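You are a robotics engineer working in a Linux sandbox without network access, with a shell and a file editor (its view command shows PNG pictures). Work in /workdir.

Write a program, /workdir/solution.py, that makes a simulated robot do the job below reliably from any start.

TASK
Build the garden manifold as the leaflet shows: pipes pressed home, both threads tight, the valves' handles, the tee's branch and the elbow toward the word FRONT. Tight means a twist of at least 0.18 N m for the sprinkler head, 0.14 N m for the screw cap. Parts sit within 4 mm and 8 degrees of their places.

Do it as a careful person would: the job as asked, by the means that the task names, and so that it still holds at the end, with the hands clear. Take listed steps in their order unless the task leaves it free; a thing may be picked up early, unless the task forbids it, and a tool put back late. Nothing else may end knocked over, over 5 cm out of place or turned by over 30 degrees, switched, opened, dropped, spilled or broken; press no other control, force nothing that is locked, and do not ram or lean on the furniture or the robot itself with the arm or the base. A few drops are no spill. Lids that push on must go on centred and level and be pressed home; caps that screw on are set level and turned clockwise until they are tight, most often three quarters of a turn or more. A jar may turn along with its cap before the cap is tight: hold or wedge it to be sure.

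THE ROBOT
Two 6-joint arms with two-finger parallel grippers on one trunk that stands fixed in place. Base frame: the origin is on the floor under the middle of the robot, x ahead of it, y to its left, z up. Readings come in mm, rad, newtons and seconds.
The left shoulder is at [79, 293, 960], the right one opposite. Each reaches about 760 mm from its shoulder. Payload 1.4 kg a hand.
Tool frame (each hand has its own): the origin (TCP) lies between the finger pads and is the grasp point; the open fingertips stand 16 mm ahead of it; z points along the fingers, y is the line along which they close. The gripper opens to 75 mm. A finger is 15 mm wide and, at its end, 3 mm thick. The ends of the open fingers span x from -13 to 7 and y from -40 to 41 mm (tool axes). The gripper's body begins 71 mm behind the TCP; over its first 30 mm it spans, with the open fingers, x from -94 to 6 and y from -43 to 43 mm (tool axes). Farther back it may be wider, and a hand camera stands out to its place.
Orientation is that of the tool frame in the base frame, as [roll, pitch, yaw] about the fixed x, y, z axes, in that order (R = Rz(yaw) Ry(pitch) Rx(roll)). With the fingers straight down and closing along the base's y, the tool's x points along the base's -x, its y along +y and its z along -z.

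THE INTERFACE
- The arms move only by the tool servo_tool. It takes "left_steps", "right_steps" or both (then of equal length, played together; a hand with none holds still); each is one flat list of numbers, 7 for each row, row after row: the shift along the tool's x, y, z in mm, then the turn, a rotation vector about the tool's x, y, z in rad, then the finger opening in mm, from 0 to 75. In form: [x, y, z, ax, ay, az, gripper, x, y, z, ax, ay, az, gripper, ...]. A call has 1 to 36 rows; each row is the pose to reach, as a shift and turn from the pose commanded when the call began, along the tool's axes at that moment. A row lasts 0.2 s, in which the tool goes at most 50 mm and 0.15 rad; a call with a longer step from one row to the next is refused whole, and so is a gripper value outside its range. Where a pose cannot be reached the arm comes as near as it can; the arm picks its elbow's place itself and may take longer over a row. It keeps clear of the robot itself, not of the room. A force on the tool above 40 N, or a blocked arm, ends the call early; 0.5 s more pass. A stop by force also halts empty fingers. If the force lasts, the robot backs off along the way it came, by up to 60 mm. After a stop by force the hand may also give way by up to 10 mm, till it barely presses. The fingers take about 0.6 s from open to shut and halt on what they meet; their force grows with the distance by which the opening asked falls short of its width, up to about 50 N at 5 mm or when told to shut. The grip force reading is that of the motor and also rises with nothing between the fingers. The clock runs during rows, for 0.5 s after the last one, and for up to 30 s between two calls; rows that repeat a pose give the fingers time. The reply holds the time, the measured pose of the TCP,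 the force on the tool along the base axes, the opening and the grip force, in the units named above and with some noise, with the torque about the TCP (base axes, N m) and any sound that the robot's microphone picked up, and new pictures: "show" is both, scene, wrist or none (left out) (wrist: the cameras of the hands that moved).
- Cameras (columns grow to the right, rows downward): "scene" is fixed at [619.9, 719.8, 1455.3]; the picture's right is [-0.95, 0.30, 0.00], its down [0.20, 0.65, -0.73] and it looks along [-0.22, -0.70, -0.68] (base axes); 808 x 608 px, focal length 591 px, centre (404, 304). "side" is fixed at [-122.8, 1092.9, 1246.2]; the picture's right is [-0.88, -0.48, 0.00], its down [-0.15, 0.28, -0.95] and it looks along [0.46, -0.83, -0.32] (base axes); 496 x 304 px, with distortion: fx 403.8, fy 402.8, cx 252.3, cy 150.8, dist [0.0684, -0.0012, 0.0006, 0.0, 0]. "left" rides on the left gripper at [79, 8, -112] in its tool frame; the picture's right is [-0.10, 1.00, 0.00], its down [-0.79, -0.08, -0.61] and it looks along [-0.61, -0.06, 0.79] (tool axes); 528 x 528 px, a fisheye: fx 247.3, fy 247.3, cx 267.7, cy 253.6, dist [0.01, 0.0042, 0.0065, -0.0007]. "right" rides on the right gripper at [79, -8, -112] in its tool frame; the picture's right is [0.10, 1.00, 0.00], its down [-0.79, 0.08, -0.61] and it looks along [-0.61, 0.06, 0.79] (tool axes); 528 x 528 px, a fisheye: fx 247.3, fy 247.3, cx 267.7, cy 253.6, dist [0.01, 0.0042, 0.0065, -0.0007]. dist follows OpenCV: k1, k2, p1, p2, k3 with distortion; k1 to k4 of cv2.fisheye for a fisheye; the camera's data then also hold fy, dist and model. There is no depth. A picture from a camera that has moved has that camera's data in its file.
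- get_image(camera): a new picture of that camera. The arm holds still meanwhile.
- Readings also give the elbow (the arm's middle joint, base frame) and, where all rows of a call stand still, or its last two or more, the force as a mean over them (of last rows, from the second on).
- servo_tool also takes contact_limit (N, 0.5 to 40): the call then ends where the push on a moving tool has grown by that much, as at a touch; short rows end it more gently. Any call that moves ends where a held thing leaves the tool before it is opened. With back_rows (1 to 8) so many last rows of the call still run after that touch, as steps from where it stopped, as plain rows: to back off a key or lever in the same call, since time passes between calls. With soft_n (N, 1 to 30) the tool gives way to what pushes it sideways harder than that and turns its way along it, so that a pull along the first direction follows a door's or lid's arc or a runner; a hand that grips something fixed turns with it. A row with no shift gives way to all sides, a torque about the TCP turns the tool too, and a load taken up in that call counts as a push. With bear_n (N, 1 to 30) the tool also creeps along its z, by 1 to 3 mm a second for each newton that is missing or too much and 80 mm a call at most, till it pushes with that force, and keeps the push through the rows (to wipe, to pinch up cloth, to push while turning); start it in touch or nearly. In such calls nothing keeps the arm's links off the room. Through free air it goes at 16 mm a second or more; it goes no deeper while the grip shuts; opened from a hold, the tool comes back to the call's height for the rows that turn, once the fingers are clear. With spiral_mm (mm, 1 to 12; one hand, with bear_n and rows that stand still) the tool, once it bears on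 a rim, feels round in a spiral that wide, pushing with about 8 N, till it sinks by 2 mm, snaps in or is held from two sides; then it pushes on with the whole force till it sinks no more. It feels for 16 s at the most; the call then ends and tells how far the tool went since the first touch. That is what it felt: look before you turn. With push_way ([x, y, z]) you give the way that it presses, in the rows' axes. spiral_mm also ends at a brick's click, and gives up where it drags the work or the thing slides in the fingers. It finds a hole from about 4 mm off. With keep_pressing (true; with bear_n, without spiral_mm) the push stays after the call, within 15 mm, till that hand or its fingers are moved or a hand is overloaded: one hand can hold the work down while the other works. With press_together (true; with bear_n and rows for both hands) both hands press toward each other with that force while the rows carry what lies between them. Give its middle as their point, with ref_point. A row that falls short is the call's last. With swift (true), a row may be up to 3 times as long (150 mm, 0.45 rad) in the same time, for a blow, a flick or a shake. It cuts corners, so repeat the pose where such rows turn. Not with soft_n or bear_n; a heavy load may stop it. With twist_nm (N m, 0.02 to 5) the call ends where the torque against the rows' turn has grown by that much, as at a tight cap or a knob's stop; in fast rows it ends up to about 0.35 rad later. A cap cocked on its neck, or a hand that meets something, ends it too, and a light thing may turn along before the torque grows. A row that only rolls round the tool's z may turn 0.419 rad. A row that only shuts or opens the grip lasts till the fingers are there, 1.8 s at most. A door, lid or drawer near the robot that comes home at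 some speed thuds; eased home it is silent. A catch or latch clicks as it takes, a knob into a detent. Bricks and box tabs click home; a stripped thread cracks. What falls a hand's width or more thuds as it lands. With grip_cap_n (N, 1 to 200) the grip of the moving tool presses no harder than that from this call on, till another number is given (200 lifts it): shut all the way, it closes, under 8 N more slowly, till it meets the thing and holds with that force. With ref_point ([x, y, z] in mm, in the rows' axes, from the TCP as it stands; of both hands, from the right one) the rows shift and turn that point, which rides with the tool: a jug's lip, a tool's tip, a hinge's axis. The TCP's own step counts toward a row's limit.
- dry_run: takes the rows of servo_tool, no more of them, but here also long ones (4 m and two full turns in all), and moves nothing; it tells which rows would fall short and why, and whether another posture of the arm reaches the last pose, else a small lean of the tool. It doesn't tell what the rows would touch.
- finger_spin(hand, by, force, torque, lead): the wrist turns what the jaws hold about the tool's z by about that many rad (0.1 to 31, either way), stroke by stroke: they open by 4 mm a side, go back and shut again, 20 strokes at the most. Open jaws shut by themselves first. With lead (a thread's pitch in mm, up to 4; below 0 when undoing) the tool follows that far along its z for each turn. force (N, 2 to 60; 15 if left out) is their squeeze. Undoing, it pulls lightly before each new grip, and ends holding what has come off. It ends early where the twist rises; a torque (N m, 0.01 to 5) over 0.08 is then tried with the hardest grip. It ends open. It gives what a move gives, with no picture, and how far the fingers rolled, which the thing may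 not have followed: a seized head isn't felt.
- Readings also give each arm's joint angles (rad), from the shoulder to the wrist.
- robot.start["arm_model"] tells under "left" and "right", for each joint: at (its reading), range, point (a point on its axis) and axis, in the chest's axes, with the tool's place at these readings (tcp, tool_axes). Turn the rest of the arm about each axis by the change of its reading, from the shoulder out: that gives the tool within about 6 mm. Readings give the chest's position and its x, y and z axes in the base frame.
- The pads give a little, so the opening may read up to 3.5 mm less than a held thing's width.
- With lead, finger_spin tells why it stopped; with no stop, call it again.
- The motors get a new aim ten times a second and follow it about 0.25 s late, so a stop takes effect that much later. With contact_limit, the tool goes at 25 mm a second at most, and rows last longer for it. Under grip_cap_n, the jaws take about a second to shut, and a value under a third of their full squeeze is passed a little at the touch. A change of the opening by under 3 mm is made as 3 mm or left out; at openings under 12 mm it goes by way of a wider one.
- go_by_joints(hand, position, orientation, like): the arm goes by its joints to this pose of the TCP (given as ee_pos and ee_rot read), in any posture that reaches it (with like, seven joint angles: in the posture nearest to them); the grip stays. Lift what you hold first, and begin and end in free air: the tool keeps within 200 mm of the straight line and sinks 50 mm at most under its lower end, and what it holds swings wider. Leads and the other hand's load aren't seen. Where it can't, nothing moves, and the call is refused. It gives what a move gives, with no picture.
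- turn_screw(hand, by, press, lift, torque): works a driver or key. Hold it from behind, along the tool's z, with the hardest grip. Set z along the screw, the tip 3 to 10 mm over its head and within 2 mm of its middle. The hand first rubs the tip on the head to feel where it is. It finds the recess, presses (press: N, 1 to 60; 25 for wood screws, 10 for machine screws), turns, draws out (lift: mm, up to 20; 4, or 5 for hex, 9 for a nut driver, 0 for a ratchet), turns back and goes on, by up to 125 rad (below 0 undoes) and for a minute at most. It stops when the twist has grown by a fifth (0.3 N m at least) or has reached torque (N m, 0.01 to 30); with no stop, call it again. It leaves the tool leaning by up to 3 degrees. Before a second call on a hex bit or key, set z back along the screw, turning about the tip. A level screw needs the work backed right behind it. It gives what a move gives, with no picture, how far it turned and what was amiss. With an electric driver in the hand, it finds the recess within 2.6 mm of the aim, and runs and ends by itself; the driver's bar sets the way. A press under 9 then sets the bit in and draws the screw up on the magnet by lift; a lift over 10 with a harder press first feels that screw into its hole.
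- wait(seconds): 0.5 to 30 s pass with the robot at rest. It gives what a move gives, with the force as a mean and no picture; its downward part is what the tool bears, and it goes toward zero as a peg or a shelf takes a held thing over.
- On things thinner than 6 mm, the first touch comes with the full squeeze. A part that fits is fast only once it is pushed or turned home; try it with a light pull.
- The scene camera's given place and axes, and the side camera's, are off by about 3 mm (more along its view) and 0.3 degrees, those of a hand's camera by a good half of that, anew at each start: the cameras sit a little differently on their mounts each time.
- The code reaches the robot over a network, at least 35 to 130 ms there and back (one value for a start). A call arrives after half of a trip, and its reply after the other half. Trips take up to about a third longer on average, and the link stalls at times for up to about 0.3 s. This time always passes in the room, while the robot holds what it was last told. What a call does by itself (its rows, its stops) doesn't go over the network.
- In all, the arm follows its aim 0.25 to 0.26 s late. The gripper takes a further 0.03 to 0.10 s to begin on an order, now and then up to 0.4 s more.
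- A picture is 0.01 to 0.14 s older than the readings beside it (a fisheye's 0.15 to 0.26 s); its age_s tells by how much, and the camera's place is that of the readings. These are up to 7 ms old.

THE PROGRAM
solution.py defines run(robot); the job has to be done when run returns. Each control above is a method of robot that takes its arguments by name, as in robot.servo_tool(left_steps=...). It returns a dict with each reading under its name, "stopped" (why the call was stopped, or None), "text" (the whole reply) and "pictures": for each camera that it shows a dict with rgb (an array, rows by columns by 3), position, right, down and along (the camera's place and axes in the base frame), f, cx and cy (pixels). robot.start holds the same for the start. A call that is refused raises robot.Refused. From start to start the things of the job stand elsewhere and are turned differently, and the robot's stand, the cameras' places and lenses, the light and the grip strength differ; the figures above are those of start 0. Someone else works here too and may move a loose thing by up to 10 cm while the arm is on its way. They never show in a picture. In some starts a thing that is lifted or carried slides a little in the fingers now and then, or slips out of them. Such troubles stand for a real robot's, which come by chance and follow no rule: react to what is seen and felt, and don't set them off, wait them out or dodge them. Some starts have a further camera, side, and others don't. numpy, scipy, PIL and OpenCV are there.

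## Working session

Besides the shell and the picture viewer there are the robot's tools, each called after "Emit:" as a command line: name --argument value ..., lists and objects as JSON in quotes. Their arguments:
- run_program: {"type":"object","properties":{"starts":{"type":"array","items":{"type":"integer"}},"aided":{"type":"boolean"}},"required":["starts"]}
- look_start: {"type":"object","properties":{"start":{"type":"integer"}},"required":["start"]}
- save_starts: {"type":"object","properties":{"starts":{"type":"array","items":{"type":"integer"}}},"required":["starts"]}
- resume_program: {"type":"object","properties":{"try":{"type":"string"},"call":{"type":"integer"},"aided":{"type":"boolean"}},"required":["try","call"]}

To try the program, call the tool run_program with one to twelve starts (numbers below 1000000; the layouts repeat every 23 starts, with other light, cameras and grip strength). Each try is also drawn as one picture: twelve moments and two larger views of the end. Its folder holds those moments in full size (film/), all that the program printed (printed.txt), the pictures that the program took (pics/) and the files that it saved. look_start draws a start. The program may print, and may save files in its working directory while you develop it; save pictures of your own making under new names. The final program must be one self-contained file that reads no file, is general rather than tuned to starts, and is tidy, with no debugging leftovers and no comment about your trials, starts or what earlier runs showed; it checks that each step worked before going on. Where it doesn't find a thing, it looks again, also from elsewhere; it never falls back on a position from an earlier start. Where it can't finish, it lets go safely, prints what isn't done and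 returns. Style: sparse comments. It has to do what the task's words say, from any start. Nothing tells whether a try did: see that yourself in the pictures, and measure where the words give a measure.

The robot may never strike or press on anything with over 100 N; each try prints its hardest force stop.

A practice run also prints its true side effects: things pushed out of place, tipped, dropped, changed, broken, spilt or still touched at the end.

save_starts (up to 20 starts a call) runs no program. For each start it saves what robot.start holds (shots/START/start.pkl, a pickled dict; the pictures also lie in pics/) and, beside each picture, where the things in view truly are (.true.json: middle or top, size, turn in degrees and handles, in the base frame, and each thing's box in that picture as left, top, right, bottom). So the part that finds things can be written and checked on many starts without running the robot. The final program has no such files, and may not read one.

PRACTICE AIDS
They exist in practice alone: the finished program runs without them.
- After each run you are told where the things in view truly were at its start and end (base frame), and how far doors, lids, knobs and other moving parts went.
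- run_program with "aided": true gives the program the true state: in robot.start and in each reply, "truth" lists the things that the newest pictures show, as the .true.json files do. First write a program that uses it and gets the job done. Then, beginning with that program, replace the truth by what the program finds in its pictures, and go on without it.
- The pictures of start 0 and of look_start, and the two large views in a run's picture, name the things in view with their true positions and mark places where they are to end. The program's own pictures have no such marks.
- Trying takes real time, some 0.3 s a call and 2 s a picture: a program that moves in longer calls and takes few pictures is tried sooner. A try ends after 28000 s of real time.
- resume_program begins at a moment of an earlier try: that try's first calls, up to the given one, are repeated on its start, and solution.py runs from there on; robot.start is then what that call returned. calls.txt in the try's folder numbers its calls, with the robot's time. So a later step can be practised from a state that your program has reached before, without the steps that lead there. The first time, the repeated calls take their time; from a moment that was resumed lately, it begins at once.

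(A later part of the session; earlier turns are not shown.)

```bash
cd /workdir && cat src/n_routes.py src/o_joints.py src/p_hands.py
```

```text
# ---------------------------------------------------------------- routes of a part from hand to hand

BACK, LIFT, HOP = 32.0, 30.0, 1.5
SPINS = turn(2, np.radians(EVERY_SPIN))
NOTCH = 7.5 * DEG
NOTCHES = turn(2, np.arange(48) * NOTCH)
TIPS = np.vstack([balls([FINGER[0][0], FINGER[0][1], FINGER[1][2]]), PALM, CAMERA])
ROOTS = finger_balls(0)[:, 2] < -25


class Grips:
    """The grips to choose from; the last may be one that a hand has already."""

    def __init__(self, part):
        kind, self.part = kind_of(part.name), part
        self.tools, self.widths, self.costs = kind.grips, kind.widths, kind.costs
        self.slack = np.full(len(self.costs), 1.5 * (part.name == 'washer'))
        if isinstance(part.holder, Arm):
            self.tools = np.vstack([self.tools, [inverse(part.T) @ part.holder.T]])
            self.widths, self.costs = np.r_[self.widths, part.holder.gap + 1], np.r_[self.costs, np.inf]
            self.slack = np.r_[self.slack, self.slack[0] + 1]


class Station:
    """A place for a part, with the cost of holding it there by each arm, in each pose, with each grip."""

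    def __init__(self, cell, grips, poses, lift=LIFT, work=0.0, extra=0.0, tilts=(0, 81)):
        self.cell, self.grips, self.poses, self.lift, self.work, self.extra = cell, grips, poses, lift, work, extra
        self.tools = poses[:, None] @ grips.tools
        self.cost = np.full((2,) + self.tools.shape[:2], np.inf)
        self.play = np.zeros(self.cost.shape)
        up = self.tools[..., 2, :]
        lowest = (up[..., :3] @ TIPS[:, :3].T - TIPS[:, 3]).min(-1) + up[..., 3]
        tilt = np.arccos(np.clip(-up[..., 2], -1, 1))
        fair = (lowest > TABLE_Z - 2) & (np.abs(up[..., 1]) < 0.75) & (tilt < tilts[1] * DEG)
        tools, costs, tilt = self.tools[fair], np.broadcast_to(grips.costs, fair.shape)[fair], tilt[fair] - tilts[0] * DEG
        for cost, arm in zip(self.cost, cell.arms):
            q, margins = arm.joints(np.array([tools, tools @ pose([0, 0, -BACK]), shifted(tools, lift * UP)]))
            margin, reach = margins.min(0) + 0.04 * np.isinf(costs), norm(tools[:, :2, 3] - shoulder(arm.hand)[:2])
            cost[fair] = np.where(margin > 0.06, 0.04 / np.maximum(margin, 0.06) + 0.1 * q[0, :, 4] ** 2 + 0.04 * q[0, :, 5] ** 2
                                  + (0.3 + 0.5 * work) * tilt ** 2 + 0.5 * tools[:, 2, 1] ** 2
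                                  + (0.2 + 0.8 * work) * (reach / 600) ** 4, np.inf)
        self.best = self.cost.min(1)

    def charge(self, cost):
        self.cost += cost
        self.best = self.cost.min(1)

    def check(self, side, k, grip):
        """Adds the cost of tight room to one choice; returns whether that had been done before."""
        if self.play[side, k, grip]:
            return True
        arm, tool, width = self.cell.arms[side], self.tools[k, grip], self.grips.widths[grip]
        obstacles = self.cell.obstacles(self.grips.part)
        backed = tool @ pose(np.outer([0, -0.2, -0.5, -1], BACK * UP))
        raised = shifted(tool, np.outer([0.5, 1], self.lift * UP))
        q = arm.joints(np.vstack([backed, raised]))[0]
        body = room(arm, q, np.array(PALM + WRIST + CAMERA), obstacles).min() - 3
        shut, wide = (clearance(carried(shifted(tool, -UP), finger_balls(width + play)), obstacles) for play in (0, PLAY))
        lifted = clearance(carried(raised, finger_balls(width)), obstacles).min() + 2
        options = [(np.inf, PLAY)]
        for play, cost in ((PLAY, 0.0), (PLAY / 2, 0.4)):
            fingers = carried(backed, finger_balls(width + play))
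            tips, roots = (clearance(fingers[:, chosen], obstacles).min() for chosen in (~ROOTS, ROOTS))
            tips, roots = min(tips, lifted) + 1.5 * self.grips.slack[grip], min(roots, body) + 1.5 * self.grips.slack[grip]
            if min(tips, roots) > 0.5 and shut > min(wide - 0.5, 0.5):
                options.append((cost + 0.8 * np.exp(-tips / 3) + 1.2 * np.exp(-roots / 5), play))
        cost, self.play[side, k, grip] = min(options)
        self.cost[side, k, grip] += cost
        self.best[side, grip] = self.cost[side, :, grip].min()
        return False

    def checked(self):
        for choice in zip(*np.nonzero(np.isfinite(self.cost))):
            self.check(*choice)
        return self.cost + self.grips.costs

    def choose(self, side, grip):
        return side, self.cost[side, :, grip].argmin(), grip


def cheapest(stations):
    """The least cost of holding a part in one and the same way at all these stations, and that way."""
    while True:
        costs = sum(station.cost for station in stations) + stations[0].grips.costs
        choice = np.unravel_index(costs.argmin(), costs.shape)
        if np.isinf(costs[choice]) or all([station.check(*choice) for station in stations]):
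            return costs[choice], choice


def widest_sweep(costs):
    """The worth of the best clockwise run through neighbouring poses, and its arm, first pose, grip and steps."""
    gain = np.where(np.isinf(costs), -np.inf, np.exp(-0.4 * costs))
    sums = np.cumsum([np.roll(gain, steps, 1) for steps in range(21)], 0)[2:]
    steps, side, k, grip = np.unravel_index(sums.argmax(), sums.shape)
    return sums.max(), (side, k, grip, steps + 2)


def steadied_sweep(turns, holds):
    """The same where one arm has to hold the part below meanwhile, and that arm's choice."""
    free, holding, options = turns.checked(), holds.checked(), [(-np.inf, None, None)]
    hand = hand_balls(turns.grips.widths.max() + PLAY)
    for side, k, grip in zip(*np.nonzero(np.isfinite(holding))):
        holder, arm, fair = holds.cell.arms[side], holds.cell.arms[1 - side], np.isfinite(free[1 - side])
        if fair.any():
            bulk = holder.bulk(holder.joints(holds.tools[k, grip])[0], holds.grips.widths[grip])
            gaps, costs = room(arm, arm.joints(turns.tools[fair])[0], hand, bulk), np.full(free.shape, np.inf)
            costs[1 - side][fair] = free[1 - side][fair] + np.where(gaps > 3, np.exp(-np.abs(gaps) / 6), np.inf)
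            worth, sweep = widest_sweep(costs)
            options.append((worth * np.exp(-0.3 * holding[side, k, grip]), sweep, (side, k, grip)))
    return max(options, key=lambda option: option[0])


def resting_stations(cell, grips):
    """Stations on the free spots of the table."""
    name, stations = grips.part.name, []
    kind, ways, obstacles = kind_of(name), RESTS[name][0], cell.obstacles(grips.part)
    for spot, (way, T) in product(cell.spots, zip(ways, resting(name, ways))):
        steady = way == STANDING or HOLDS[name][0] == 1
        yaws = np.arange(0, 360 / (HOLDS[name][0] if way == STANDING else 1 + (name in REVERSIBLE)), 30)
        poses = shifted(turn(2, yaws * DEG) @ T, spot)
        gaps = clearance(carried(poses, kind.skin), obstacles, -np.inf)
        for U in poses[(gaps > 20) & (apply(poses, kind.skin[:, :3])[..., 0].min(1) > cell.table[0, 0] + 22)]:
            stations.append(Station(cell, grips, U @ kind.alike, extra=HOP + 0.8 * (not steady)))
    return stations


def plan(cell, part, goal):
    """The cheapest route to the goal: its cost, and for each station on it the arm, the pose and the grip."""
    grips, kind, holder = Grips(part), kind_of(part.name), part.holder
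    end = Station(cell, grips, shifted(goal.seat(), goal.drop * UP) @ SPINS, goal.depth + 14, 1.0)
    if HOLDS[part.name][0] == 1:
        end.charge(np.array([0.7 * (spin > 0) + 0.5 * abs(wrap(spin * DEG)) for spin in EVERY_SPIN])[:, None])
    start = None if holder else Station(cell, grips, kind.squared(part.T) @ kind.alike)
    rests = None
    for _ in range(4000):
        togo, via = end.best, np.full(end.best.shape, -1)
        if rests:
            there = np.array([rest.best for rest in rests])
            for _ in range(3):
                onward = (there + grips.costs + togo).min((1, 2)) + [rest.extra for rest in rests]
                through = there + onward[:, None, None]
                via, togo = np.where(through.min(0) < togo, through.argmin(0), via), np.minimum(through.min(0), togo)
        route, station = [], start
        choice = (cell.arms.index(holder), len(grips.costs) - 1) if holder else None
        cost = togo[choice] if holder else (start.best + grips.costs + togo).min()
        if rests is None and cost > HOP + 1.2:
            rests = resting_stations(cell, grips)
            continue
        while station is not end and np.isfinite(cost):
            if station:
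                choice = np.unravel_index((station.best + grips.costs + togo).argmin(), togo.shape)
                route.append((station, station.choose(*choice)))
            station = end if via[choice] < 0 else rests[via[choice]]
            route.append((station, station.choose(*choice)))
        if all([station.check(*choice) for station, choice in route]):
            return cost, route
    return np.inf, []


# ---------------------------------------------------------------- the leaflet

# the parts in the order of fitting, each with its outlet, counted from the brass end
LEAFLET = [('screw cap', 4), ('long pipe', 0), ('short pipe', 1), ('short pipe', 2), ('long pipe', 3),
           ('adaptor', 0), ('blue valve', 1), ('red valve', 2), ('tee', 3), ('washer', 0), ('sprinkler head', 0),
           ('stub pipe', 1), ('stub pipe', 2), ('stub pipe', 3), ('hose tail', 1), ('elbow', 2), ('stop end', 3)]
# how far a part goes past the mouth of what takes it
DEPTHS = {'screw cap': 11.8, 'washer': 13.7, 'sprinkler head': 10.7}
WASHER_DROP = 5.7


class Goal:
    """Where a part belongs: on the header's outlet or on the part of the goal below it."""

    def __init__(self, header, name, outlet, below):
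        self.header, self.name, self.below, self.depth = header, name, below, DEPTHS.get(name, 22.3)
        self.mouth = ((0, 0, 2 * SHAPES[below.name].half[2]) if below
                      else (OUTLETS[outlet], 0, 93.1 if outlet == 4 else SOCKET_TOP))
        self.outlet, self.part, self.troubles, self.drop = outlet, None, 0, WASHER_DROP * (name == 'washer')
        self.done = self.snapped = False

    @property
    def parent(self):
        return self.below.part if self.below else self.header

    def seat(self):
        return pose(apply(self.parent.T, self.mouth), self.header.T[:3, :3]) @ pose(-self.depth * UP)

    def miss(self, part):
        """The place of the part's foot from the mouth."""
        return part.T[:3, 3] - apply(self.parent.T, self.mouth)

    def home(self):
        """Pipes snap home; fittings only slide onto them."""
        return self.snapped if self.name in PIPES else self.miss(self.part)[2] < 2.5 - self.depth

    def spin(self, part):
        x, y, _ = self.header.T[:3, :3].T @ part.T[:3, 0]
        return np.arctan2(y, x)

    def askew(self, part):
        """How far a part that has a front is turned from FRONT."""
        return self.spin(part) * (HOLDS[part.name][0] == 1)

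    def on_axis(self, part, height=None):
        """The part's pose straight on the mouth, with its foot at this height or else where it is."""
        height = self.miss(part)[2] if height is None else height
        return shifted(self.seat() @ turn(2, self.spin(part)), (height + self.depth) * UP)


# ---------------------------------------------------------------- taking, carrying and setting down

# a thing is plainly there where its sureness is over SURE, and plainly not where it is under GONE
SURE, GONE, SQUASH = 0.1, -0.08, 1.5
SLIDE = spread((0.7, 0.3, 0.7), (0.7, 2, 0.7))


class Hands(Cell):
    """Moves one part at a time, watching it with the hands' cameras."""

    def sureness(self, body, *views):
        return sureness(body, views, self.world.bodies)

    def move(self, arm, *poses, **options):
        if not arm.go(*poses, **options) or arm.strained():
            raise Trouble('the %s hand has met something' % arm.hand)

    def close_in(self, arm, aim, tolerance):
        """Goes to a pose that is worked out anew after each look."""
        for attempt in range(3):
            if norm(offset(arm.T, aim())[:3]) > tolerance + 0.3 * attempt:
                self.move(arm, aim(), pace=12, look=True)

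    def in_hand(self, arm, part, covariance):
        """A covariance about the TCP as one of the held part."""
        A = about(-apply(inverse(arm.T), part.T[:3, 3]))
        return A @ covariance @ A.T

    def reach_for(self, arm, part, grip, opening):
        """Brings the open fingers round the part."""
        self.travel(arm, part.T @ grip @ pose([0, 0, -BACK]), opening, look=True)
        just_found, self.just_found = part in self.just_found, []
        if self.sureness(part, arm.view) < (GONE if part.holder or just_found else SURE):
            if just_found:
                self.decoys.append(copy(part))
            if not part.holder:
                self.mislay(part)
            raise Trouble('the %s is not where it was' % part.name)
        self.move(arm, part.T @ grip @ pose([0, 0, -12]), pace=12, look=True)
        self.close_in(arm, lambda: part.T @ grip, 1.2)

    def pinch(self, arm, part, width):
        soft = part.name == 'washer'
        arm.hold(width - SQUASH if soft else 0, rows=1)
        arm.hold()
        if not -4.5 < arm.gap - width < (1 if soft else 2.5):
            self.let_go(arm, width + PLAY)
            if not part.holder:
                self.mislay(part)
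            raise Trouble('the fingers missed the ' + part.name)
        arm.width = arm.gap

    def grasp(self, arm, part, grip, width):
        """Shuts the fingers on the part, which centres it between them."""
        miss = offset(inverse(arm.T) @ part.T @ grip, np.eye(4))
        self.pinch(arm, part, width)
        part.T = arm.T @ nudged(np.eye(4), miss * [1, 0, 1, 0, 1, 0]) @ inverse(grip)
        self.world.put(part, part.T, self.in_hand(arm, part, spread((1, 0.7, 1), (1.5, 2, 1.5))), arm)

    def grab(self, part, station, side, k, g):
        arm, grip, width = self.arms[side], station.grips.tools[g], station.grips.widths[g]
        self.world.put(part, station.poses[k], about_middle(part, AT_REST), part.holder)
        self.reach_for(arm, part, grip, width + station.play[side, k, g])
        tips = apply(part.T @ grip, finger_balls(width + PLAY)[:, :3])
        if part.name == 'washer' and (tips[:, 2] - top_height(tips, self.world.bodies)).min() < 1.5:
            # off a flat top it is taken with the fingertips brushing that top
            arm.touch(shifted(part.T @ grip, -2.5 * UP))
        self.grasp(arm, part, grip, width)

    def take(self, part, station, side, k, g):
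        self.grab(part, station, side, k, g)
        arm = part.holder
        arm.go(shifted(arm.T, LIFT * UP), pace=10)
        if not self.watch(arm) and part.name == 'washer':
            self.mislay(part)
            raise Trouble('the washer has not come along')

    def mislay(self, part):
        self.last_seen[part] = part.centre
        self.ghosts += [part] * isinstance(part.holder, Body)
        self.world.forget(part)

    def watch(self, arm):
        """Makes sure how the part sits between the fingers, where it may have slid; returns whether it is seen."""
        part = self.held(arm)
        sinking = np.r_[arm.T[2, :3], 0, 0, 0]
        self.world.doubt(part, self.in_hand(arm, part, SLIDE + 2 * np.outer(sinking, sinking)))
        expected = inverse(arm.T) @ part.T
        arm.look()
        if arm.gap < arm.width - 6:
            self.mislay(part)
            raise Trouble('the %s has slipped from the fingers' % part.name)
        views = self.second_look(arm)
        if self.sureness(part, *views) < SURE * len(views):
            self.regain(arm, part, expected, views)
        return self.sureness(part, *views) > GONE

    def regain(self, arm, part, expected, views):
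        """Looks for the part in all the ways in which it could be between the fingers."""
        angles = np.radians(np.arange(-90, 91, 6))
        poses = arm.T @ turn(1, angles) @ expected
        shifts = np.array([(x, 0, z) for x in range(-24, 25, 2) for z in range(-24, 25, 2)]) @ arm.T[:3, :3].T
        scores = sum(templates_of(part.name).scores(Clues(view, []), poses, np.array([shifts] * len(poses))) for view in views)
        others, pads = [body for body in self.world.bodies if body is not part], carried(arm.T, finger_balls(arm.gap) - [0, 0, 4, 0])
        best, bar = None, max(self.sureness(part, *views) + 0.12, SURE)
        for k in np.argsort(-scores.max(1))[:8]:
            shift = shifts[scores[k].argmax()]
            body = Body(part.name, part.shape, shifted(poses[k], shift))
            refine(body, views, others, spread(1.5, 3))
            score = sureness(body, views, others) - 0.1 * abs(angles[k]) - 0.004 * norm(shift)
            if score > bar and abs(clearance(pads, [body])) < 2.5 and all(overlap(body, other) < 0.05 for other in others):
                best, bar = body, score
        if best:
            self.world.put(part, best.T, self.in_hand(arm, best, 2 * SLIDE), arm)
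            arm.look()
            views[:] = self.second_look(arm)

    def let_go(self, arm, opening, back=BACK):
        """Opens the fingers and draws them back."""
        arm.hold(min(opening, OPEN), rows=1)
        if back:
            arm.go(shifted(arm.T @ pose([0, 0, -back]), 3 * UP), pace=12, look=True)

    def set_down(self, part, station, side, k, g):
        arm = self.arms[side]

        def aim(height):
            return shifted(station.poses[k], height * UP) @ inverse(part.T) @ arm.T

        self.travel(arm, aim(LIFT))
        self.watch(arm)
        arm.go(aim(6), pace=12, look=True)
        arm.touch(aim(-3))
        self.world.put(part, station.poses[k], about_middle(part, AT_REST))
        self.let_go(arm, arm.gap + station.play[side, k, g])

    def put_away(self, arm):
        """Sets what the hand has on a free spot, where it is to be looked for anew."""
        part, side = self.held(arm), self.arms.index(arm)
        stations = resting_stations(self, Grips(part))
        while stations:
            station = min(stations, key=lambda station: station.best[side, -1] + station.extra)
            choice = station.choose(side, -1)
            if np.isinf(station.cost[choice]):
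                break
            if station.check(*choice):
                self.set_down(part, station, *choice)
                return self.mislay(part)
        raise Trouble('no way to set down the ' + part.name)
```

```bash
cd /workdir && cat src/q_fit.py src/r_job.py
```

```text
# ---------------------------------------------------------------- putting a part in its place and making it fast

NUDGE = spread((1.2, 1.2, 0.05), (0.15, 0.15, 0.3))
ASIDE = np.stack(np.meshgrid(*[np.arange(-4, 4.1, 0.25)] * 2), -1)
GUIDED = spread((0.6, 0.6, 99), (1, 1, 999))
TIGHT, ASKEW = 0.3, 3.5 * DEG


class Fitter(Hands):

    def review(self, arm, goal):
        """Looks at the part and at the header, both of which a touch may have shifted."""
        self.world.doubt(self.header, NUDGE)
        seen = self.watch(arm)
        views = [arm.view] + [eye.view for eye in self.arms if eye is self.watcher]
        if self.sureness(self.header, *views) < SURE / 2 > self.sureness(goal.parent, *views):
            self.mislay(self.header)
            raise Trouble('the header is not where it was')
        if not seen:
            raise Trouble('the %s is not seen between the fingers' % self.held(arm).name)

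    def review_guided(self, goal):
        """The same where the part is on its way down its place."""
        part = goal.part
        self.world.doubt(self.header, NUDGE)
        self.world.doubt(part, self.in_hand(part.holder, part, SLIDE))
        self.world.measure(part, goal.on_axis(part), self.world.sensitivity(goal.parent), GUIDED)
        part.holder.look()
        self.second_look(part.holder)

    def enter(self, goal, part, side, k):
        """Taps the part onto its mouth, each time where the mouth is then likeliest to be, till it goes in."""
        arm = self.arms[side]

        def aim(height, aside=(0, 0)):
            return shifted(goal.seat() @ SPINS[k], [*aside, goal.depth + height]) @ inverse(part.T) @ arm.T

        self.travel(arm, aim(24), look=True)
        self.stand_by(arm, part, goal.parent)
        creep, belief = np.zeros(2), (1 + dot(ASIDE, ASIDE) / 1.5) ** -2
        for _ in range(8):
            self.review(arm, goal)
            self.move(arm, aim(8), pace=6, look=True)
            self.second_look(arm)
            for _ in range(3):
                aside = ASIDE.reshape(-1, 2)[cv2.GaussianBlur(belief, (0, 0), 2.5).argmax()]
                for _ in range(3):
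                    arm.go(shifted(arm.T, 4 * UP), aim(12, aside - creep), aim(3.5, aside - creep), pace=4)
                    over = goal.miss(part)[:2]
                    creep += 0.6 * np.clip(over - aside, -2, 2)
                    if norm(over - aside) < 0.7:
                        break
                arm.touch(shifted(arm.T, -(goal.miss(part)[2] + 4.5) * UP))
                *landed, height = goal.miss(part)
                if (height < -3 or part.name == 'washer') and norm(landed) < 4.5:
                    goal.part, goal.snapped, arm.sounds = part, False, ''
                    return
                off = ASIDE - (2 * over + landed) / 3
                belief *= 1 - 0.75 * np.exp(-dot(off, off) / 0.8)
            self.move(arm, shifted(arm.T, 6 * UP), aim(18), pace=6)
        raise Trouble('the %s does not go into its place' % part.name)

    def find_fitted(self, goal, views):
        """Finds how a fitted part is turned, or the washer caught; returns whether the part may be there."""
        part, riders = goal.part, [(body, body.T) for body in self.parts if body.holder is goal.part]
        others, poses = [body for body in self.world.bodies if body is not part], [part.T]
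        if HOLDS[part.name][0] == 1:
            poses += list(part.T @ turn(2, np.radians(np.arange(8, 360, 8))))
        if part.name == 'washer':
            leans = turn(2, np.arange(8) * np.pi / 4) @ turn(1, 18 * DEG)
            poses = [goal.seat(), goal.on_axis(part, 0), *goal.on_axis(part, -4) @ leans]
        body = max((Body(part.name, part.shape, T) for T in poses), key=lambda body: evidence(body, views, others)[0])
        refine(body, views, others, spread((0.7, 0.7, 1.5), (0.7, 0.7, 6)))
        score = sureness(body, views, others)
        if score > SURE / 2:
            self.world.put(part, goal.on_axis(body), spread(0.4, (0.5, 0.5, 2)), goal.parent)
            for rider, T in riders:
                self.world.put(rider, T, spread(0.4, (0.5, 0.5, 2)), part)
        return score > GONE

    def leave(self, goal, height=None, back=BACK):
        """Lets go of the part, which stays on the manifold with its foot at this height."""
        part = goal.part
        arm = part.holder
        arm.touch(arm.T)
        self.world.put(part, goal.on_axis(part, height), spread((0.3, 0.3, 0.7), (0.5, 0.5, 5)), goal.parent)
        self.world.doubt(self.header, NUDGE)
        self.let_go(arm, arm.gap + PLAY, back)
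        if back and not self.find_fitted(goal, self.second_look(arm)):
            raise Trouble('the %s is not seen in its place' % part.name)

    def back_out(self, goal, reason):
        part, goal.part = goal.part, None
        part.holder.go(shifted(part.holder.T, (25 - min(goal.miss(part)[2], 0)) * UP), pace=6)
        raise Trouble('the %s %s' % (part.name, reason))

    def sink(self, goal):
        """Lets the part slide down as far as it goes with little force."""
        part, arm = goal.part, goal.part.holder
        for force in (0, 4, 8):
            arm.touch(goal.on_axis(part, -goal.depth) @ inverse(part.T) @ arm.T, force=force)
            if goal.miss(part)[2] < 3 - goal.depth or norm(goal.miss(part)[:2]) > 6:
                break
        self.review_guided(goal)
        if goal.miss(part)[2] > -8:
            self.back_out(goal, 'sticks on its way in')

    def turn_part(self, goal, angle, force=0.0):
        part, arm = goal.part, goal.part.holder
        angles = np.linspace(0, angle, int(abs(angle) / 0.08) + 2)[1:]
        return arm.touch(*goal.on_axis(part) @ turn(2, angles) @ inverse(part.T) @ arm.T, force=force, pace=20)

    def regrip(self, goal, angle):
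        """Takes the part anew, in the best way to turn it by the angle and then press it."""
        part = goal.part
        if isinstance(part.holder, Arm):
            self.leave(goal, -goal.depth)
            angle = -goal.askew(part)
        grips, poses = Grips(part), part.T @ kind_of(part.name).alike[:HOLDS[part.name][0]]
        stations = [Station(self, grips, poses @ turn(2, turned), 0, work, tilts=(0, 100)) for turned, work in ((0, 0), (angle, 2))]
        cost, choice = cheapest(stations)
        if np.isinf(cost):
            raise Trouble('no way to take hold of the ' + part.name)
        self.grab(part, stations[0], *choice)
        part.holder.sounds = ''

    def face_front(self, goal):
        part = goal.part
        for _ in range(6):
            if abs(goal.askew(part)) < 2 * DEG:
                return
            if abs(goal.askew(part)) > 8 * DEG and not self.may_turn(goal):
                self.regrip(goal, -goal.askew(part))
            self.turn_part(goal, -goal.askew(part))
            self.review_guided(goal)
        if abs(goal.askew(part)) > 5 * DEG:
            raise Trouble('the %s does not turn to the front' % part.name)

    def may_turn(self, goal):
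        """Whether the hand can turn the part to the front as it holds it."""
        part, arm = goal.part, goal.part.holder
        poses = goal.on_axis(part) @ turn(2, np.linspace(0, -goal.askew(part), 8)[1:]) @ inverse(part.T) @ arm.T
        q, margin = arm.joints(poses)
        return margin.min() > 0.06 and room(arm, q, np.array(PALM + WRIST + CAMERA), self.in_way_of(arm)).min() > 6

    def press(self, goal):
        """Presses harder and harder till the part is home."""
        arm = goal.part.holder
        q, forces = arm.q, list(range(12, 41, 4))
        while True:
            goal.snapped |= 'snap' in arm.sounds
            if goal.home() or not forces or arm.stopped:
                return
            if goal.miss(goal.part)[2] < -goal.depth - 12:
                self.back_out(goal, 'has missed its place')
            arm.pulse(q, forces.pop(0))

    def press_home(self, goal):
        part = goal.part
        for _ in range(4):
            if not isinstance(part.holder, Arm):
                if goal.home() and abs(goal.askew(part)) < ASKEW:
                    return
                self.regrip(goal, -goal.askew(part))
            self.sink(goal)
            self.face_front(goal)
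            self.press(goal)
            self.leave(goal, -goal.depth if goal.home() else None)
        raise Trouble('the %s does not stay in its place' % goal.name)

    def seat_washer(self, goal):
        """Circles the washer down round the thread, and drops it from there."""
        part = goal.part
        for _ in range(4):
            if not isinstance(part.holder, Arm):
                if goal.miss(part)[2] < 4 - goal.depth:
                    return
                self.regrip(goal, 0)
            arm, top = part.holder, goal.miss(part)[2]
            circles = [shifted(goal.on_axis(part, top + (goal.drop - goal.depth - top) * s), 6 * s * (1 - s) * turn(2, 20 * s)[:3, 0])
                       for s in np.linspace(0, 1, 21)[1:]]
            arm.touch(*np.array(circles) @ inverse(part.T) @ arm.T)
            self.world.doubt(part, self.in_hand(arm, part, spread((1, 0.5, 1), (2, 6, 2))))
            self.review(arm, goal)
            if goal.miss(part)[2] > -3 or norm(goal.miss(part)[:2]) > 3.5:
                self.back_out(goal, 'has not gone over the thread')
            self.leave(goal, -goal.depth)
        raise Trouble('the washer does not lie on its seat')

    def screw_tight(self, goal):
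        part, below = goal.part, goal.parent
        if isinstance(part.holder, Arm):
            part.holder.touch(shifted(part.holder.T, -2 * UP), force=3)
            self.turn_part(goal, -0.2, 3)
            self.leave(goal)
        turns = Station(self, Grips(part), goal.seat() @ NOTCHES, 0, 0.3, tilts=(0, 100))
        if below is self.header:
            return self.tighten(goal, turns, *widest_sweep(turns.checked()))
        # the adaptor would turn along on its pipe, so the other hand holds it
        holds = Station(self, Grips(below), below.T @ kind_of(below.name).alike, 0, tilts=(90, 115))
        worth, sweep, hold = steadied_sweep(turns, holds)
        if np.isinf(worth):
            raise Trouble('no way to hold the %s and turn the %s' % (below.name, part.name))
        arm, width = self.arms[hold[0]], holds.grips.widths[hold[2]]
        self.reach_for(arm, below, inverse(below.T) @ holds.tools[hold[1:]], width + holds.play[hold])
        self.pinch(arm, below, width)
        self.parked.add(arm)
        self.watcher = arm
        try:
            self.tighten(goal, turns, worth, sweep)
        finally:
            self.parked.discard(arm)
            self.watcher = None
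            self.let_go(arm, width + holds.play[hold])

    def tighten(self, goal, station, worth, sweep):
        """Turns the part clockwise, stroke by stroke, till two strokes in a row have ended on a high twist."""
        if np.isinf(worth):
            raise Trouble('no way to turn the ' + goal.name)
        part, (side, k, g, steps) = goal.part, sweep
        arm, grip, width = self.arms[side], station.grips.tools[g], station.grips.widths[g]
        free, tight = [0.06] * 3, 0

        def turned():
            return (k * NOTCH - goal.spin(part) + 1) % (2 * np.pi) - 1

        def rewind():
            self.world.put(part, goal.on_axis(part) @ turn(2, turned()), spread(0.5, (1, 1, 0.1)), goal.parent)

        def stroke(rise):
            rises = [rise]
            while turned() < steps * NOTCH - 0.05 and len(rises) < 30:
                self.turn_part(goal, -min(0.1 if rises[-1] > 0.12 else 0.35, steps * NOTCH - turned()), 3)
                rises.append(arm.torque[2] - np.median(free))
                # a weak grip slips before the full twist is reached
                if rises[-1] > TIGHT or (len(rises) > 4 and min(rises[-4:]) > 0.7 * TIGHT):
                    return True, rises[-1]
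                free.extend([arm.torque[2]] * int(rises[-1] < 0.12))
            return False, rises[-1]

        rewind()
        self.reach_for(arm, part, grip, width + PLAY)
        rise = 0.0
        for _ in range(int(10 * np.pi / (steps * NOTCH)) + 2):
            self.grasp(arm, part, grip, width)
            firm, rise = stroke(rise)
            tight = (tight + 1) * firm
            self.leave(goal, back=BACK * (tight > 1))
            if tight > 1:
                if goal.miss(part)[2] > 3 - goal.depth:
                    raise Trouble('the %s jams before it is down' % part.name)
                return
            self.move(arm, shifted(arm.T, 4 * UP))
            way = shifted(part.T, 4 * UP) @ turn(2, np.linspace(0, turned(), steps + 1)) @ grip
            rewind()
            self.move(arm, *way[1:], look=True)
            self.close_in(arm, lambda: part.T @ grip, 1.8)
        raise Trouble('the %s does not get tight' % part.name)


# ---------------------------------------------------------------- the job

class Job(Fitter):

    def __init__(self, robot):
        super().__init__(robot)
        self.goals, tops = [], {}
        for name, outlet in LEAFLET:
            self.goals.append(Goal(self.header, name, outlet, tops.get(outlet)))
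            if name != 'washer':
                tops[outlet] = self.goals[-1]

    def advance(self, goal):
        """Takes a part that suits the goal one step nearer to it."""
        for arm in self.arms:
            if self.held(arm) and self.held(arm).name != goal.name:
                self.put_away(arm)
        parts = [part for part in self.parts if isinstance(part.holder, Arm)]
        parts = parts or [part for part in self.loose() if part.name == goal.name]
        if not parts:
            return self.seek(goal.name)
        (_, route), part = min(((plan(self, part, goal), part) for part in parts), key=lambda option: option[0][0])
        if not route:
            raise Trouble('no way to bring the %s to its place' % goal.name)
        station, (side, k, grip) = route[0]
        if not part.holder:
            self.take(part, station, side, k, grip)
        elif station.work:
            self.enter(goal, part, side, k)
        else:
            self.set_down(part, station, side, k, grip)

    def seek(self, name):
        """Looks for a missing part where it was last seen, and then all over the table."""
        parts = [part for part in self.parts if part.name == name and part not in self.world.bodies]
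        areas = [around(self.last_seen[part], 135) for part in parts if part in self.last_seen]
        (x0, y0), (x1, y1) = self.table
        areas += [np.array([[x0, y], [x1, y + (y1 - y0) / 3]]) for y in np.linspace(y0, y1, 4)[:3]]
        for area in areas:
            lost = self.search(parts, area)
            self.just_found = [part for part in parts if part not in lost]
            if self.just_found:
                return
        self.decoys = []
        raise Trouble('the %s was not found' % name)

    def recover(self, goal):
        """After a mishap, frees the hands from the manifold and makes sure where things are."""
        touched = goal.part is not None
        for arm in self.arms:
            part = self.held(arm)
            touched |= norm(apply(inverse(self.header.T), arm.T[:3, 3]) / (330, 150, 350)) < 1
            if part and arm.gap < arm.width - 6:
                self.mislay(part)
            elif part and part is goal.part:
                with suppress(Trouble):
                    self.leave(goal)
            elif arm.strained() or (part and norm(goal.miss(part)) < 20):
                arm.go(shifted(arm.T @ pose([0, 0, 0 if part else -BACK]), 20 * UP), pace=6)
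            if not self.held(arm) and arm.opening < 35:
                arm.hold(45, rows=1)
        if touched or self.header not in self.world.bodies:
            self.find_header()
            self.inspect(goal.outlet)
        for arm in self.arms:
            if self.held(arm) and goal.troubles % 2 == 0:
                self.put_away(arm)

    def inspect(self, outlet):
        """Looks from two sides at what stands on an outlet; the goals that are not met are open again."""
        goals = [goal for goal in self.goals if goal.outlet == outlet and goal.part in self.world.bodies
                 and isinstance(goal.part.holder, Body)]
        if not goals:
            return
        self.world.doubt(self.header, NUDGE)
        views = self.look_at([(goals[-1].part.T[:3, 3] - 15 * UP, swing, 0.6, 170) for swing in (-0.5, 0.5)])
        seen = False
        for goal in goals[::-1]:
            seen |= goal.snapped
            if not seen or HOLDS[goal.name][0] == 1:
                seen = self.find_fitted(goal, views) or seen
            if not seen:
                self.mislay(goal.part)
            goal.done = goal.done and seen and abs(goal.askew(goal.part)) < ASKEW + DEG

    def install(self, goal):
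        mishap = False
        for _ in range(60):
            try:
                if mishap:
                    mishap = False
                    self.recover(goal)
                if goal.parent not in self.world.bodies:
                    return
                if goal.part not in self.world.bodies:
                    goal.part = None
                    self.advance(goal)
                    continue
                {'screw cap': self.screw_tight, 'sprinkler head': self.screw_tight,
                 'washer': self.seat_washer}.get(goal.name, self.press_home)(goal)
                goal.done = True
                return
            except Trouble:
                mishap, goal.troubles = True, goal.troubles + 1
                if goal.troubles > 11:
                    raise
        raise Trouble('the %s does not get to its place' % goal.name)

    def survey(self):
        self.find_boards()
        self.search_boards()
        self.find_header()

    def open_goals(self):
        return [goal for goal in self.goals if not goal.done]

    def build(self):
        for _ in range(4):
            while self.open_goals():
                self.install(self.open_goals()[0])
            for outlet in range(len(OUTLETS)):
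                self.inspect(outlet)
            if not self.open_goals():
                return
        raise Trouble('the parts do not stay in their places')

    def withdraw(self):
        """Sets down what a hand still has, and takes both hands away."""
        for arm in self.arms:
            if self.held(arm):
                with suppress(Trouble):
                    self.put_away(arm)
        for arm in self.arms:
            self.park(arm)


def run(robot):
    job = Job(robot)
    for steps in ((job.survey, job.build), (job.withdraw,)):
        try:
            for step in steps:
                step()
        except (Trouble, robot.Refused) as trouble:
            print('Stopped: %s.' % trouble)
    if job.open_goals():
        print('Not done: %s.' % ', '.join(goal.name for goal in job.open_goals()))
```

```bash
cd /workdir && cat src/j_grips.py src/g_world.py src/i_clear.py src/l_paths.py src/f_match.py
```

```text
# ---------------------------------------------------------------- ways to hold and to rest each part

ROUND, PLAY = 24, 16.0
EVERY_SPIN = tuple(range(0, 360, 15))


def zone(height, width, cost=0.0, spins=(0,), depths=(0, 7), frame=np.eye(4), aside=0.0):
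    return frame @ pose([0, 0, height]), width, cost, spins, [(aside, 0, depth) for depth in depths]


def pipe_zones(*heights):
    return [zone(height, 2 * PIPE, 0.004 * height, depths=(0, 7.5)) for height in heights]


VALVE_ZONES = [zone(69, 2 * FITTING, 0.1, EVERY_SPIN, (3,)), zone(42, 37, 0.2, (90, 270), (5,))]
# each part's number of turns that look alike, and where the pads may take it
HOLDS = {
    'long pipe': (ROUND, pipe_zones(50, 68, 85, 100)),
    'short pipe': (ROUND, pipe_zones(44, 54, 66)),
    'stub pipe': (ROUND, pipe_zones(42, 50)),
    'blue valve': (1, VALVE_ZONES),
    'red valve': (1, VALVE_ZONES),
    'tee': (1, [zone(42, 2 * FITTING, 0, (90, 270), (0,)), zone(66, 2 * FITTING, 0.15, EVERY_SPIN, (3,))]),
    'elbow': (1, [zone(24, 2 * FITTING, 0, (90, 270)), zone(13, 2 * FITTING, 0.3, (0, 180), (4, 7))]),
    'adaptor': (6, [zone(28, 31, 0, (90,)), zone(11, 2 * FITTING, 0.5, (0, 15, 30, 45), (7,)),
                    zone(41, 19.4, 0.8, (0, 15, 30, 45), (10,))]),
    'hose tail': (ROUND, [zone(16, 2 * FITTING)]),
    'sprinkler head': (ROUND, [zone(10, 31.8, depths=(6, 9)), zone(14, 31.8, 0.3, depths=(6, 9))]),
    'screw cap': (ROUND, [zone(10, 31.2, depths=(6, 9))]),
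    'stop end': (ROUND, [zone(15, 2 * FITTING, depths=(2, 7))]),
    'washer': (ROUND, [zone(1.5, 31, depths=(10,)), zone(1.5, 31, 0.3, depths=(13.2,), aside=3)]),
}


REVERSIBLE = ('long pipe', 'short pipe', 'stub pipe', 'washer')
# how a part may come to lie (lean, and turn about its axis): steady ways, in which it may be set down, and others
STANDING, LYING, UPSIDE_DOWN = (0, 0), (90, 0), (180, 0)
VALVE_RESTS = [STANDING, (93, 15), (93, 165)], [UPSIDE_DOWN, (90, -90)]
RESTS = {
    'long pipe': ([STANDING, LYING], []),
    'short pipe': ([STANDING, LYING], []),
    'stub pipe': ([STANDING, LYING], []),
    'blue valve': VALVE_RESTS,
    'red valve': VALVE_RESTS,
    'tee': ([STANDING, LYING, (90, 180)], [UPSIDE_DOWN]),
    'elbow': ([LYING, (90, 180)], [STANDING, (15, 90)]),
    'adaptor': ([STANDING, (85, 0)], [(112, 0), UPSIDE_DOWN]),
    'hose tail': ([STANDING, LYING], [(104, 0), UPSIDE_DOWN]),
    'sprinkler head': ([STANDING, (101, 0)], [(25, 0), (163, 0)]),
    'screw cap': ([STANDING, LYING], [(28, 0), (152, 0), UPSIDE_DOWN]),
    'stop end': ([STANDING, LYING], [(25, 0), UPSIDE_DOWN]),
    'washer': ([STANDING], []),
}


def resting(name, ways):
    """The part's poses on a level top at height 0, with its middle over the origin."""
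    shape, poses = SHAPES[name], []
    for lean, spin in ways:
        T = turn(1, lean * DEG) @ turn(2, spin * DEG)
        poses.append(shifted(T, -np.r_[apply(T, shape.centre)[:2], apply(T, shape.points)[:, 2].min()]))
    return np.array(poses)


class Kind:
    """All grips that suit a part, as tool poses in its frame."""

    def __init__(self, name):
        self.shape, (order, zones) = SHAPES[name], HOLDS[name]
        self.round, self.alike = order == ROUND, turn(2, np.arange(order) * 2 * np.pi / order)
        if name in REVERSIBLE:
            self.alike = np.vstack([self.alike, self.alike @ pose(2 * self.shape.centre[2] * UP) @ turn(1, np.pi)])
        self.skin = balls(self.shape.skin(7))
        itself, tilts = [Body(name, self.shape, np.eye(4))], np.arange(-135, 136, 7.5) * DEG
        grips, widths, costs = [], [], []
        for frame, width, cost, spins, touches in zones:
            for spin, touch in product(spins, touches):
                G = frame @ leaning(spin * DEG, tilts) @ inverse(pose(touch))
                shut = clearance(carried(G, hand_balls(width + 3)), itself, -np.inf)
                wide = clearance(carried(G @ pose([0, 0, -12]), hand_balls(width + PLAY)), itself, -np.inf)
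                palm = clearance(carried(G, np.array(PALM + CAMERA)), itself, -np.inf)
                good = (shut > 1) & (wide > 2) & (palm > 5)
                grips += list(G[good])
                widths += [width] * good.sum()
                costs += [cost + 0.02 * touch[2]] * good.sum()
        self.grips, self.widths, self.costs = np.array(grips), np.array(widths), np.array(costs)

    def squared(self, T):
        """T with a round part turned about its axis so that its y axis lies level."""
        across = np.cross(UP, T[:3, 2])
        if not self.round or norm(across) < 0.15:
            return T
        return pose(T[:3, 3], np.column_stack([np.cross(unit(across), T[:3, 2]), unit(across), T[:3, 2]]))


kind_of = lru_cache(None)(Kind)


# ---------------------------------------------------------------- what is known of the room and the arms

class World:
    """A Kalman filter over the arms' errors and the poses of all things."""

    def __init__(self):
        self.x, self.P = np.zeros(0), np.zeros((0, 0))
        self.arms, self.bodies = {}, []

    def extend(self, mean, covariance):
        slots = len(self.x) + np.arange(len(mean))
        self.x, self.P = np.r_[self.x, mean], block_diag(self.P, covariance)
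        return slots

    def put(self, body, T, covariance, holder=None):
        """Starts the body's estimate anew at T; it and the covariance are kept in the frame of any holder."""
        if body.slots is None:
            body.slots = self.extend(np.zeros(6), covariance)
        if body not in self.bodies:
            self.bodies.append(body)
        self.x[body.slots] = self.P[body.slots] = self.P[:, body.slots] = 0
        self.P[np.ix_(body.slots, body.slots)] = covariance
        body.holder, body.anchor, body.T = holder, inverse(holder.T) @ T if holder else T, T

    def doubt(self, body, covariance):
        self.P[np.ix_(body.slots, body.slots)] += covariance

    def forget(self, body):
        if body in self.bodies:
            self.bodies.remove(body)
        body.holder = None

    def measure(self, body, T, frame, covariance):
        """Takes in that the body is at T, as judged from a frame with this sensitivity."""
        S = np.linalg.solve(about(body.T[:3, 3]), self.sensitivity(body) - frame)
        gain = self.P @ S.T @ np.linalg.inv(S @ self.P @ S.T + covariance)
        self.x, self.P = self.x + gain @ offset(T, body.T), self.P - gain @ S @ self.P
        self.refresh()

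    def refresh(self):
        for arm in self.arms.values():
            arm.T = arm.true_pose(arm.q, arm.lash)
        for body in sorted(self.bodies, key=Body.storey):
            T = nudged(body.anchor, self.x[body.slots])
            body.T = body.holder.T @ T if body.holder else T

    def sensitivity(self, body):
        """The body's twist for each change of the state."""
        if isinstance(body.holder, Body):
            S = self.sensitivity(body.holder)
        else:
            S = body.holder.sensitivity() if body.holder else np.zeros((6, len(self.x)))
        if body.slots is not None:
            S[:, body.slots] = about(body.T[:3, 3]) @ (both_axes(body.holder.T) if body.holder else np.eye(6))
        return S

    def observe(self, arm, view):
        """Fits the state to a picture; returns each body's support in it."""
        prior, hands = self.x.copy(), [other.hand_body(other is arm) for other in self.arms.values()]
        own = hands[list(self.arms.values()).index(arm)]
        among = self.bodies + hands
        view.T, view.hands = arm.camera(), hands
        wanted = [body for body in self.bodies if view.may_show(body)] + [own] * (arm.gap > 60)
        covariance = self.P
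        for stage, floor in enumerate((2.0, 1.3, 0.9)):
            outline = Outline(view, wanted, among) if stage != 1 else outline
            outline.keep((outline.inner != ROBOT) | (outline.pixels[:, 1] < 305))
            seen = [(body, outline.owner == among.index(body)) for body in wanted]
            relative = [self.sensitivity(body) - arm.sensitivity(camera=True) for body in wanted]
            rows, sigma = twist_rows(view, outline)[1], np.zeros(len(outline.owner))
            for (body, own_points), S in zip(seen, relative):
                sigma[own_points] = dot(rows[own_points] @ (S @ covariance @ S.T), rows[own_points])
            sigma = np.clip(np.sqrt(sigma) * 0.6 ** stage, floor, 6.0 / 2 ** stage)
            matches = Matches(view, outline, np.ceil(2 * sigma.max(initial=1.5)))
            for _ in range(3):
                pixels, rows = twist_rows(view, outline)
                way, trust = matches.residuals(pixels, sigma)
                weights = trust * outline.length / 3 / np.maximum(sigma, 1) ** 2
                H, g = np.zeros_like(self.P), np.zeros_like(self.x)
                for (body, own_points), S in zip(seen, relative):
                    J, A = rows[own_points], about(body.centre)
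                    information = J.T @ (J * weights[own_points, None])
                    blunt = np.linalg.inv(np.eye(6) + information @ A @ model_error(body, view) @ A.T)
                    H += S.T @ blunt @ information @ S
                    g += S.T @ blunt @ J.T @ (weights * way)[own_points]
                gain = np.linalg.solve(np.eye(len(g)) + self.P @ H, self.P)
                self.x = prior + gain @ (g + H @ (self.x - prior))
                self.refresh()
                view.T, own.T = arm.camera(), arm.T
        self.P = (gain + gain.T) / 2
        return {body: matches.support(body) for body in wanted}


def model_error(body, view):
    """A picture tells a thing's distance only by its width, which blur and glare falsify."""
    depth = np.r_[body.centre - view.eye, 0, 0, 0] * 0.25 / body.shape.half[:2].min()
    return spread(0.15, 0.25) + np.outer(depth, depth)


# ---------------------------------------------------------------- keeping clear of things

FAR = 25.0
FINGER_SKIN = np.vstack([skin[(skin[:, 2] > low) & (skin[:, 2] <= high)] for spacing, low, high in ((6, -15, 20), (9, -62, -15))
                         for skin in [Shape(sum((block(piece, ROBOT) for piece in FINGER), [])).skin(spacing)]])
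PALM = [(x, y, -84, 17) for x in (-80, -56, -32, -8) for y in (-36, -12, 12, 36)]
WRIST = [(-44, 0, z, 36) for z in (-115, -145, -175)]
FOREARM_BALLS = [(-60 * s, 0, 245 * s, 45) for s in (0.5, 0.75, 1)]
MOTOR = [(25, 0, -45, 35), (58, 0, -70, 37), (84, 0, -70, 37)]
CAMERA = [(79, 0, -116, 26), (50, 0, -120, 22), (20, 0, -120, 22)]


def balls(points, radius=0.0):
    return np.c_[points, np.full(len(points), radius)]


def finger_balls(gap):
    finger = FINGER_SKIN + [0, gap / 2, 0]
    return balls(np.vstack([finger, finger * [1, -1, 1]]))


def hand_balls(gap):
    return np.vstack([finger_balls(gap), PALM, WRIST, CAMERA])


def carried(T, local):
    """Balls (x, y, z, radius) given in a frame, at each pose of that frame."""
    points = apply(T, local[:, :3])
    return np.concatenate([points, np.broadcast_to(local[:, 3:], points.shape[:-1] + (1,))], -1)


def forearm_balls(hand, q):
    return np.concatenate([carried(links(hand, q)[k], np.array(local)) for k, local in ((2, FOREARM_BALLS), (3, MOTOR))], -2)


def clearance(sets, bodies, floor=TABLE_Z):
    """For each set of balls, the least distance to the bodies and the table, up to FAR."""
    points, radii = sets[..., :3].reshape(-1, 3), sets[..., 3].ravel()
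    gaps = np.minimum(points[:, 2] - radii - floor, FAR)
    low, high = points.min(0, initial=np.inf), points.max(0, initial=-np.inf)
    for body in bodies:
        centre, half = body.centre, np.abs(body.T[:3, :3]) @ body.shape.half + FAR
        if (centre + half + 45 > low).all() and (centre - half - 45 < high).all():
            near = np.flatnonzero(points[:, 2] - radii < centre[2] + half[2])
            near = near[(np.abs(points[near] - centre) < half + radii[near, None]).all(1)]
            distance = body.shape.distances(apply(inverse(body.T), points[near])).min(1) - radii[near]
            gaps[near] = np.minimum(gaps[near], distance)
    return gaps.reshape(sets.shape[:-1]).min(-1, initial=FAR)


def surroundings(left, right):
    """Room kept for what stands behind and beside the two boards, and for the robot's trunk."""
    x, left, right = (left[0] + right[0]) / 2, left[1], right[1]
    behind = block([(x + dx, y, TABLE_Z + z) for dx, z in ((140, 0), (230, 260), (400, 260), (400, 0))
                    for y in (right + 130, left - 110)], UNKNOWN)
    beside = block([(x + dx, right - dy, TABLE_Z + z) for dy, z in ((192, 0), (230, 75), (400, 75), (400, 0))
                    for dx in (-60, 200)], UNKNOWN)
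    zones = [behind, beside, box((x + 100, x + 400), (left + 125, left + 400), (TABLE_Z, TABLE_Z + 350), UNKNOWN),
             box((-100, 125), (-400, 400), (0, 1020), UNKNOWN)]
    return [Body('surroundings', Shape(zone), np.eye(4)) for zone in zones]


# ---------------------------------------------------------------- ways through the room

LEVERS = np.array([500, 500, 420, 240, 170, 90])


def bearing(arm, point):
    x, y, _ = point - shoulder(arm.hand)
    return np.arctan2(y, x)


def room(arm, q, local, obstacles):
    """Clearance of the forearm and of the balls on the tool at these joint angles."""
    return np.minimum(clearance(carried(arm.true_pose(q, 0), local), obstacles),
                      clearance(forearm_balls(arm.hand, q), obstacles))


def path_to(arm, goal, local, obstacles, edge):
    """A short clear path of joint angles to the goal, which keeps beyond x = edge where it can."""
    nodes = [arm.q, goal]
    ends, spare = arm.true_pose(np.array(nodes), 0), room(arm, np.array(nodes), local, obstacles)
    for T in ends:
        heading = bearing(arm, T[:3, 3])
        outward = turn(2, heading)[:3, 0]
        stops = [shifted(T @ pose([0, 0, -back]), rise * UP) for back in (0, 45) for rise in (5, 50, 100, 160, 230)]
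        stops += [pose(shoulder(arm.hand) + 400 * outward + rise * UP) @ leaning(heading, 0.6) for rise in (0, 70, 140)]
        for stop in stops:
            q, margin = arm.joints(shifted(stop, -np.arange(0, 200, 20)[:, None] * outward))
            nodes += list(q[margin > 0.04][:1])
    nodes = np.array(nodes)
    lengths = norm((nodes[:, None] - nodes) * LEVERS)
    costs, tried = lengths + 30, set()
    while True:
        total, before = dijkstra(costs, indices=1, return_predecessors=True)
        if np.isinf(total[0]):
            raise NoWay('no clear way for the %s arm' % arm.hand)
        route = [0]
        while route[-1] != 1:
            route.append(before[route[-1]])
        untried = [(i, j) for i, j in zip(route, route[1:]) if (i, j) not in tried]
        if not untried:
            return nodes[route[1:]]
        for i, j in untried:
            q = np.linspace(nodes[i], nodes[j], int(lengths[i, j] / 14) + 3)[1:-1]
            places = arm.true_pose(q, 0)[:, :3, 3]
            beyond = np.maximum(norm(places[:, None] - ends[:, :3, 3]) - 75, 0)
            gaps = room(arm, q, local, obstacles)
            risk = 2 * np.mean(places[:, 0] < edge) + 2 * np.mean(np.exp(-gaps / 5))
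            clear = (gaps >= np.minimum((spare - 1.5 + 0.2 * beyond).min(1), 16)).all()
            costs[i, j] = costs[j, i] = costs[i, j] * (1 + risk) if clear else np.inf
            tried |= {(i, j), (j, i)}


# ---------------------------------------------------------------- matching outlines to a picture

class Matches:
    """The picture's edges across each outline point, weighed by contrast and by the colours on both sides."""

    def __init__(self, view, outline, reach):
        self.view, self.outline = view, outline
        steps, normals = np.arange(-reach - 2.5, reach + 2.6, 0.5), outline.normals
        self.start = view.project(outline.points())
        line = self.start[:, None] + steps[:, None] * normals[:, None]
        aside = 0.8 * normals[:, None, ::-1] * [1, -1]
        rgb = (sample(view.rgb, line + aside) + sample(view.rgb, line - aside)) / 2
        linear = 255 * (rgb / 255) ** 1.7
        slope = norm(linear[:, 2:] - linear[:, :-2])
        slope = (slope[:, 2:] + 2 * slope[:, 1:-1] + slope[:, :-2]) / 4
        before, here, after = slope[:, 1:-3], slope[:, 2:-2], slope[:, 3:-1]
        peak = (here > before) & (here >= after)
        self.offsets = steps[4:-4] + peak * 0.25 * (before - after) / np.minimum(before - 2 * here + after, -1e-6)
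        light = rgb[:, 4:-4].mean(-1)
        contrast = here / (1.7 * ((light + 10) / 255) ** 0.7 * (light + 40))
        index, table = view.palette.index(rgb), view.palette.table
        own, other = outline.inner[:, None], outline.outer[:, None]
        inner = table[index[:, :-8], own]
        outer = np.where(other == UNKNOWN, 1 - 0.6 * table[index[:, 8:], own], table[index[:, 8:], other])
        self.strength = (peak * contrast ** 2 / (contrast ** 2 + np.where(own == WHITE, 0.06, 0.1) ** 2) * np.minimum(contrast / 0.6 + 0.6, 1.2)
                         * (0.08 + 0.92 * inner ** 0.4) * (0.3 + 0.7 * outer ** 0.3))

    def residuals(self, pixels, sigma):
        """For each point at pixels: the way to its edge and the trust in that."""
        way = self.offsets - dot(pixels - self.start, self.outline.normals)[:, None]
        weights = self.strength * np.exp(-0.5 * (way / np.reshape(sigma, (-1, 1))) ** 2)
        total = weights.sum(1) + 1e-9
        return dot(weights, way) / total, total / (total + 0.15) * np.minimum(1, dot(weights, self.strength) / total)

    def support(self, body):
        """Share of the body's visible outline that the picture bears out, and that outline's length."""
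        own = self.outline.owner == self.outline.among.index(body)
        length = self.outline.length * own
        trust = self.residuals(self.view.project(self.outline.points()), 1.0)[1]
        return (trust @ length) / (length.sum() + 1e-6), length.sum()


def twist_rows(view, outline):
    """Pixels of the outline's points, and how each moves across its edge for a twist about the base's origin."""
    points = outline.points()
    pixels = view.project(points + np.vstack([np.zeros(3), 0.01 * np.eye(3)])[:, None])
    G = dot(pixels[1:] - pixels[0], outline.normals).T / 0.01
    return pixels[0], np.c_[G, np.cross(points, G)]


def about(point):
    """Turns a twist about this point into one about the base's origin."""
    A = np.eye(6)
    A[:3, 3:] = np.cross(point, np.eye(3)).T
    return A


def both_axes(T):
    return np.kron(np.eye(2), T[:3, :3])


def about_middle(body, covariance):
    """A covariance about the body's middle as one about its origin."""
    A = about(body.centre - body.T[:3, 3])
    return A @ covariance @ A.T


def spread(shift, angle):
    """Covariance of a pose from its deviations in mm and degrees."""
    return np.diag(np.r_[np.broadcast_to(shift, 3), np.broadcast_to(angle, 3) * DEG] ** 2)
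```

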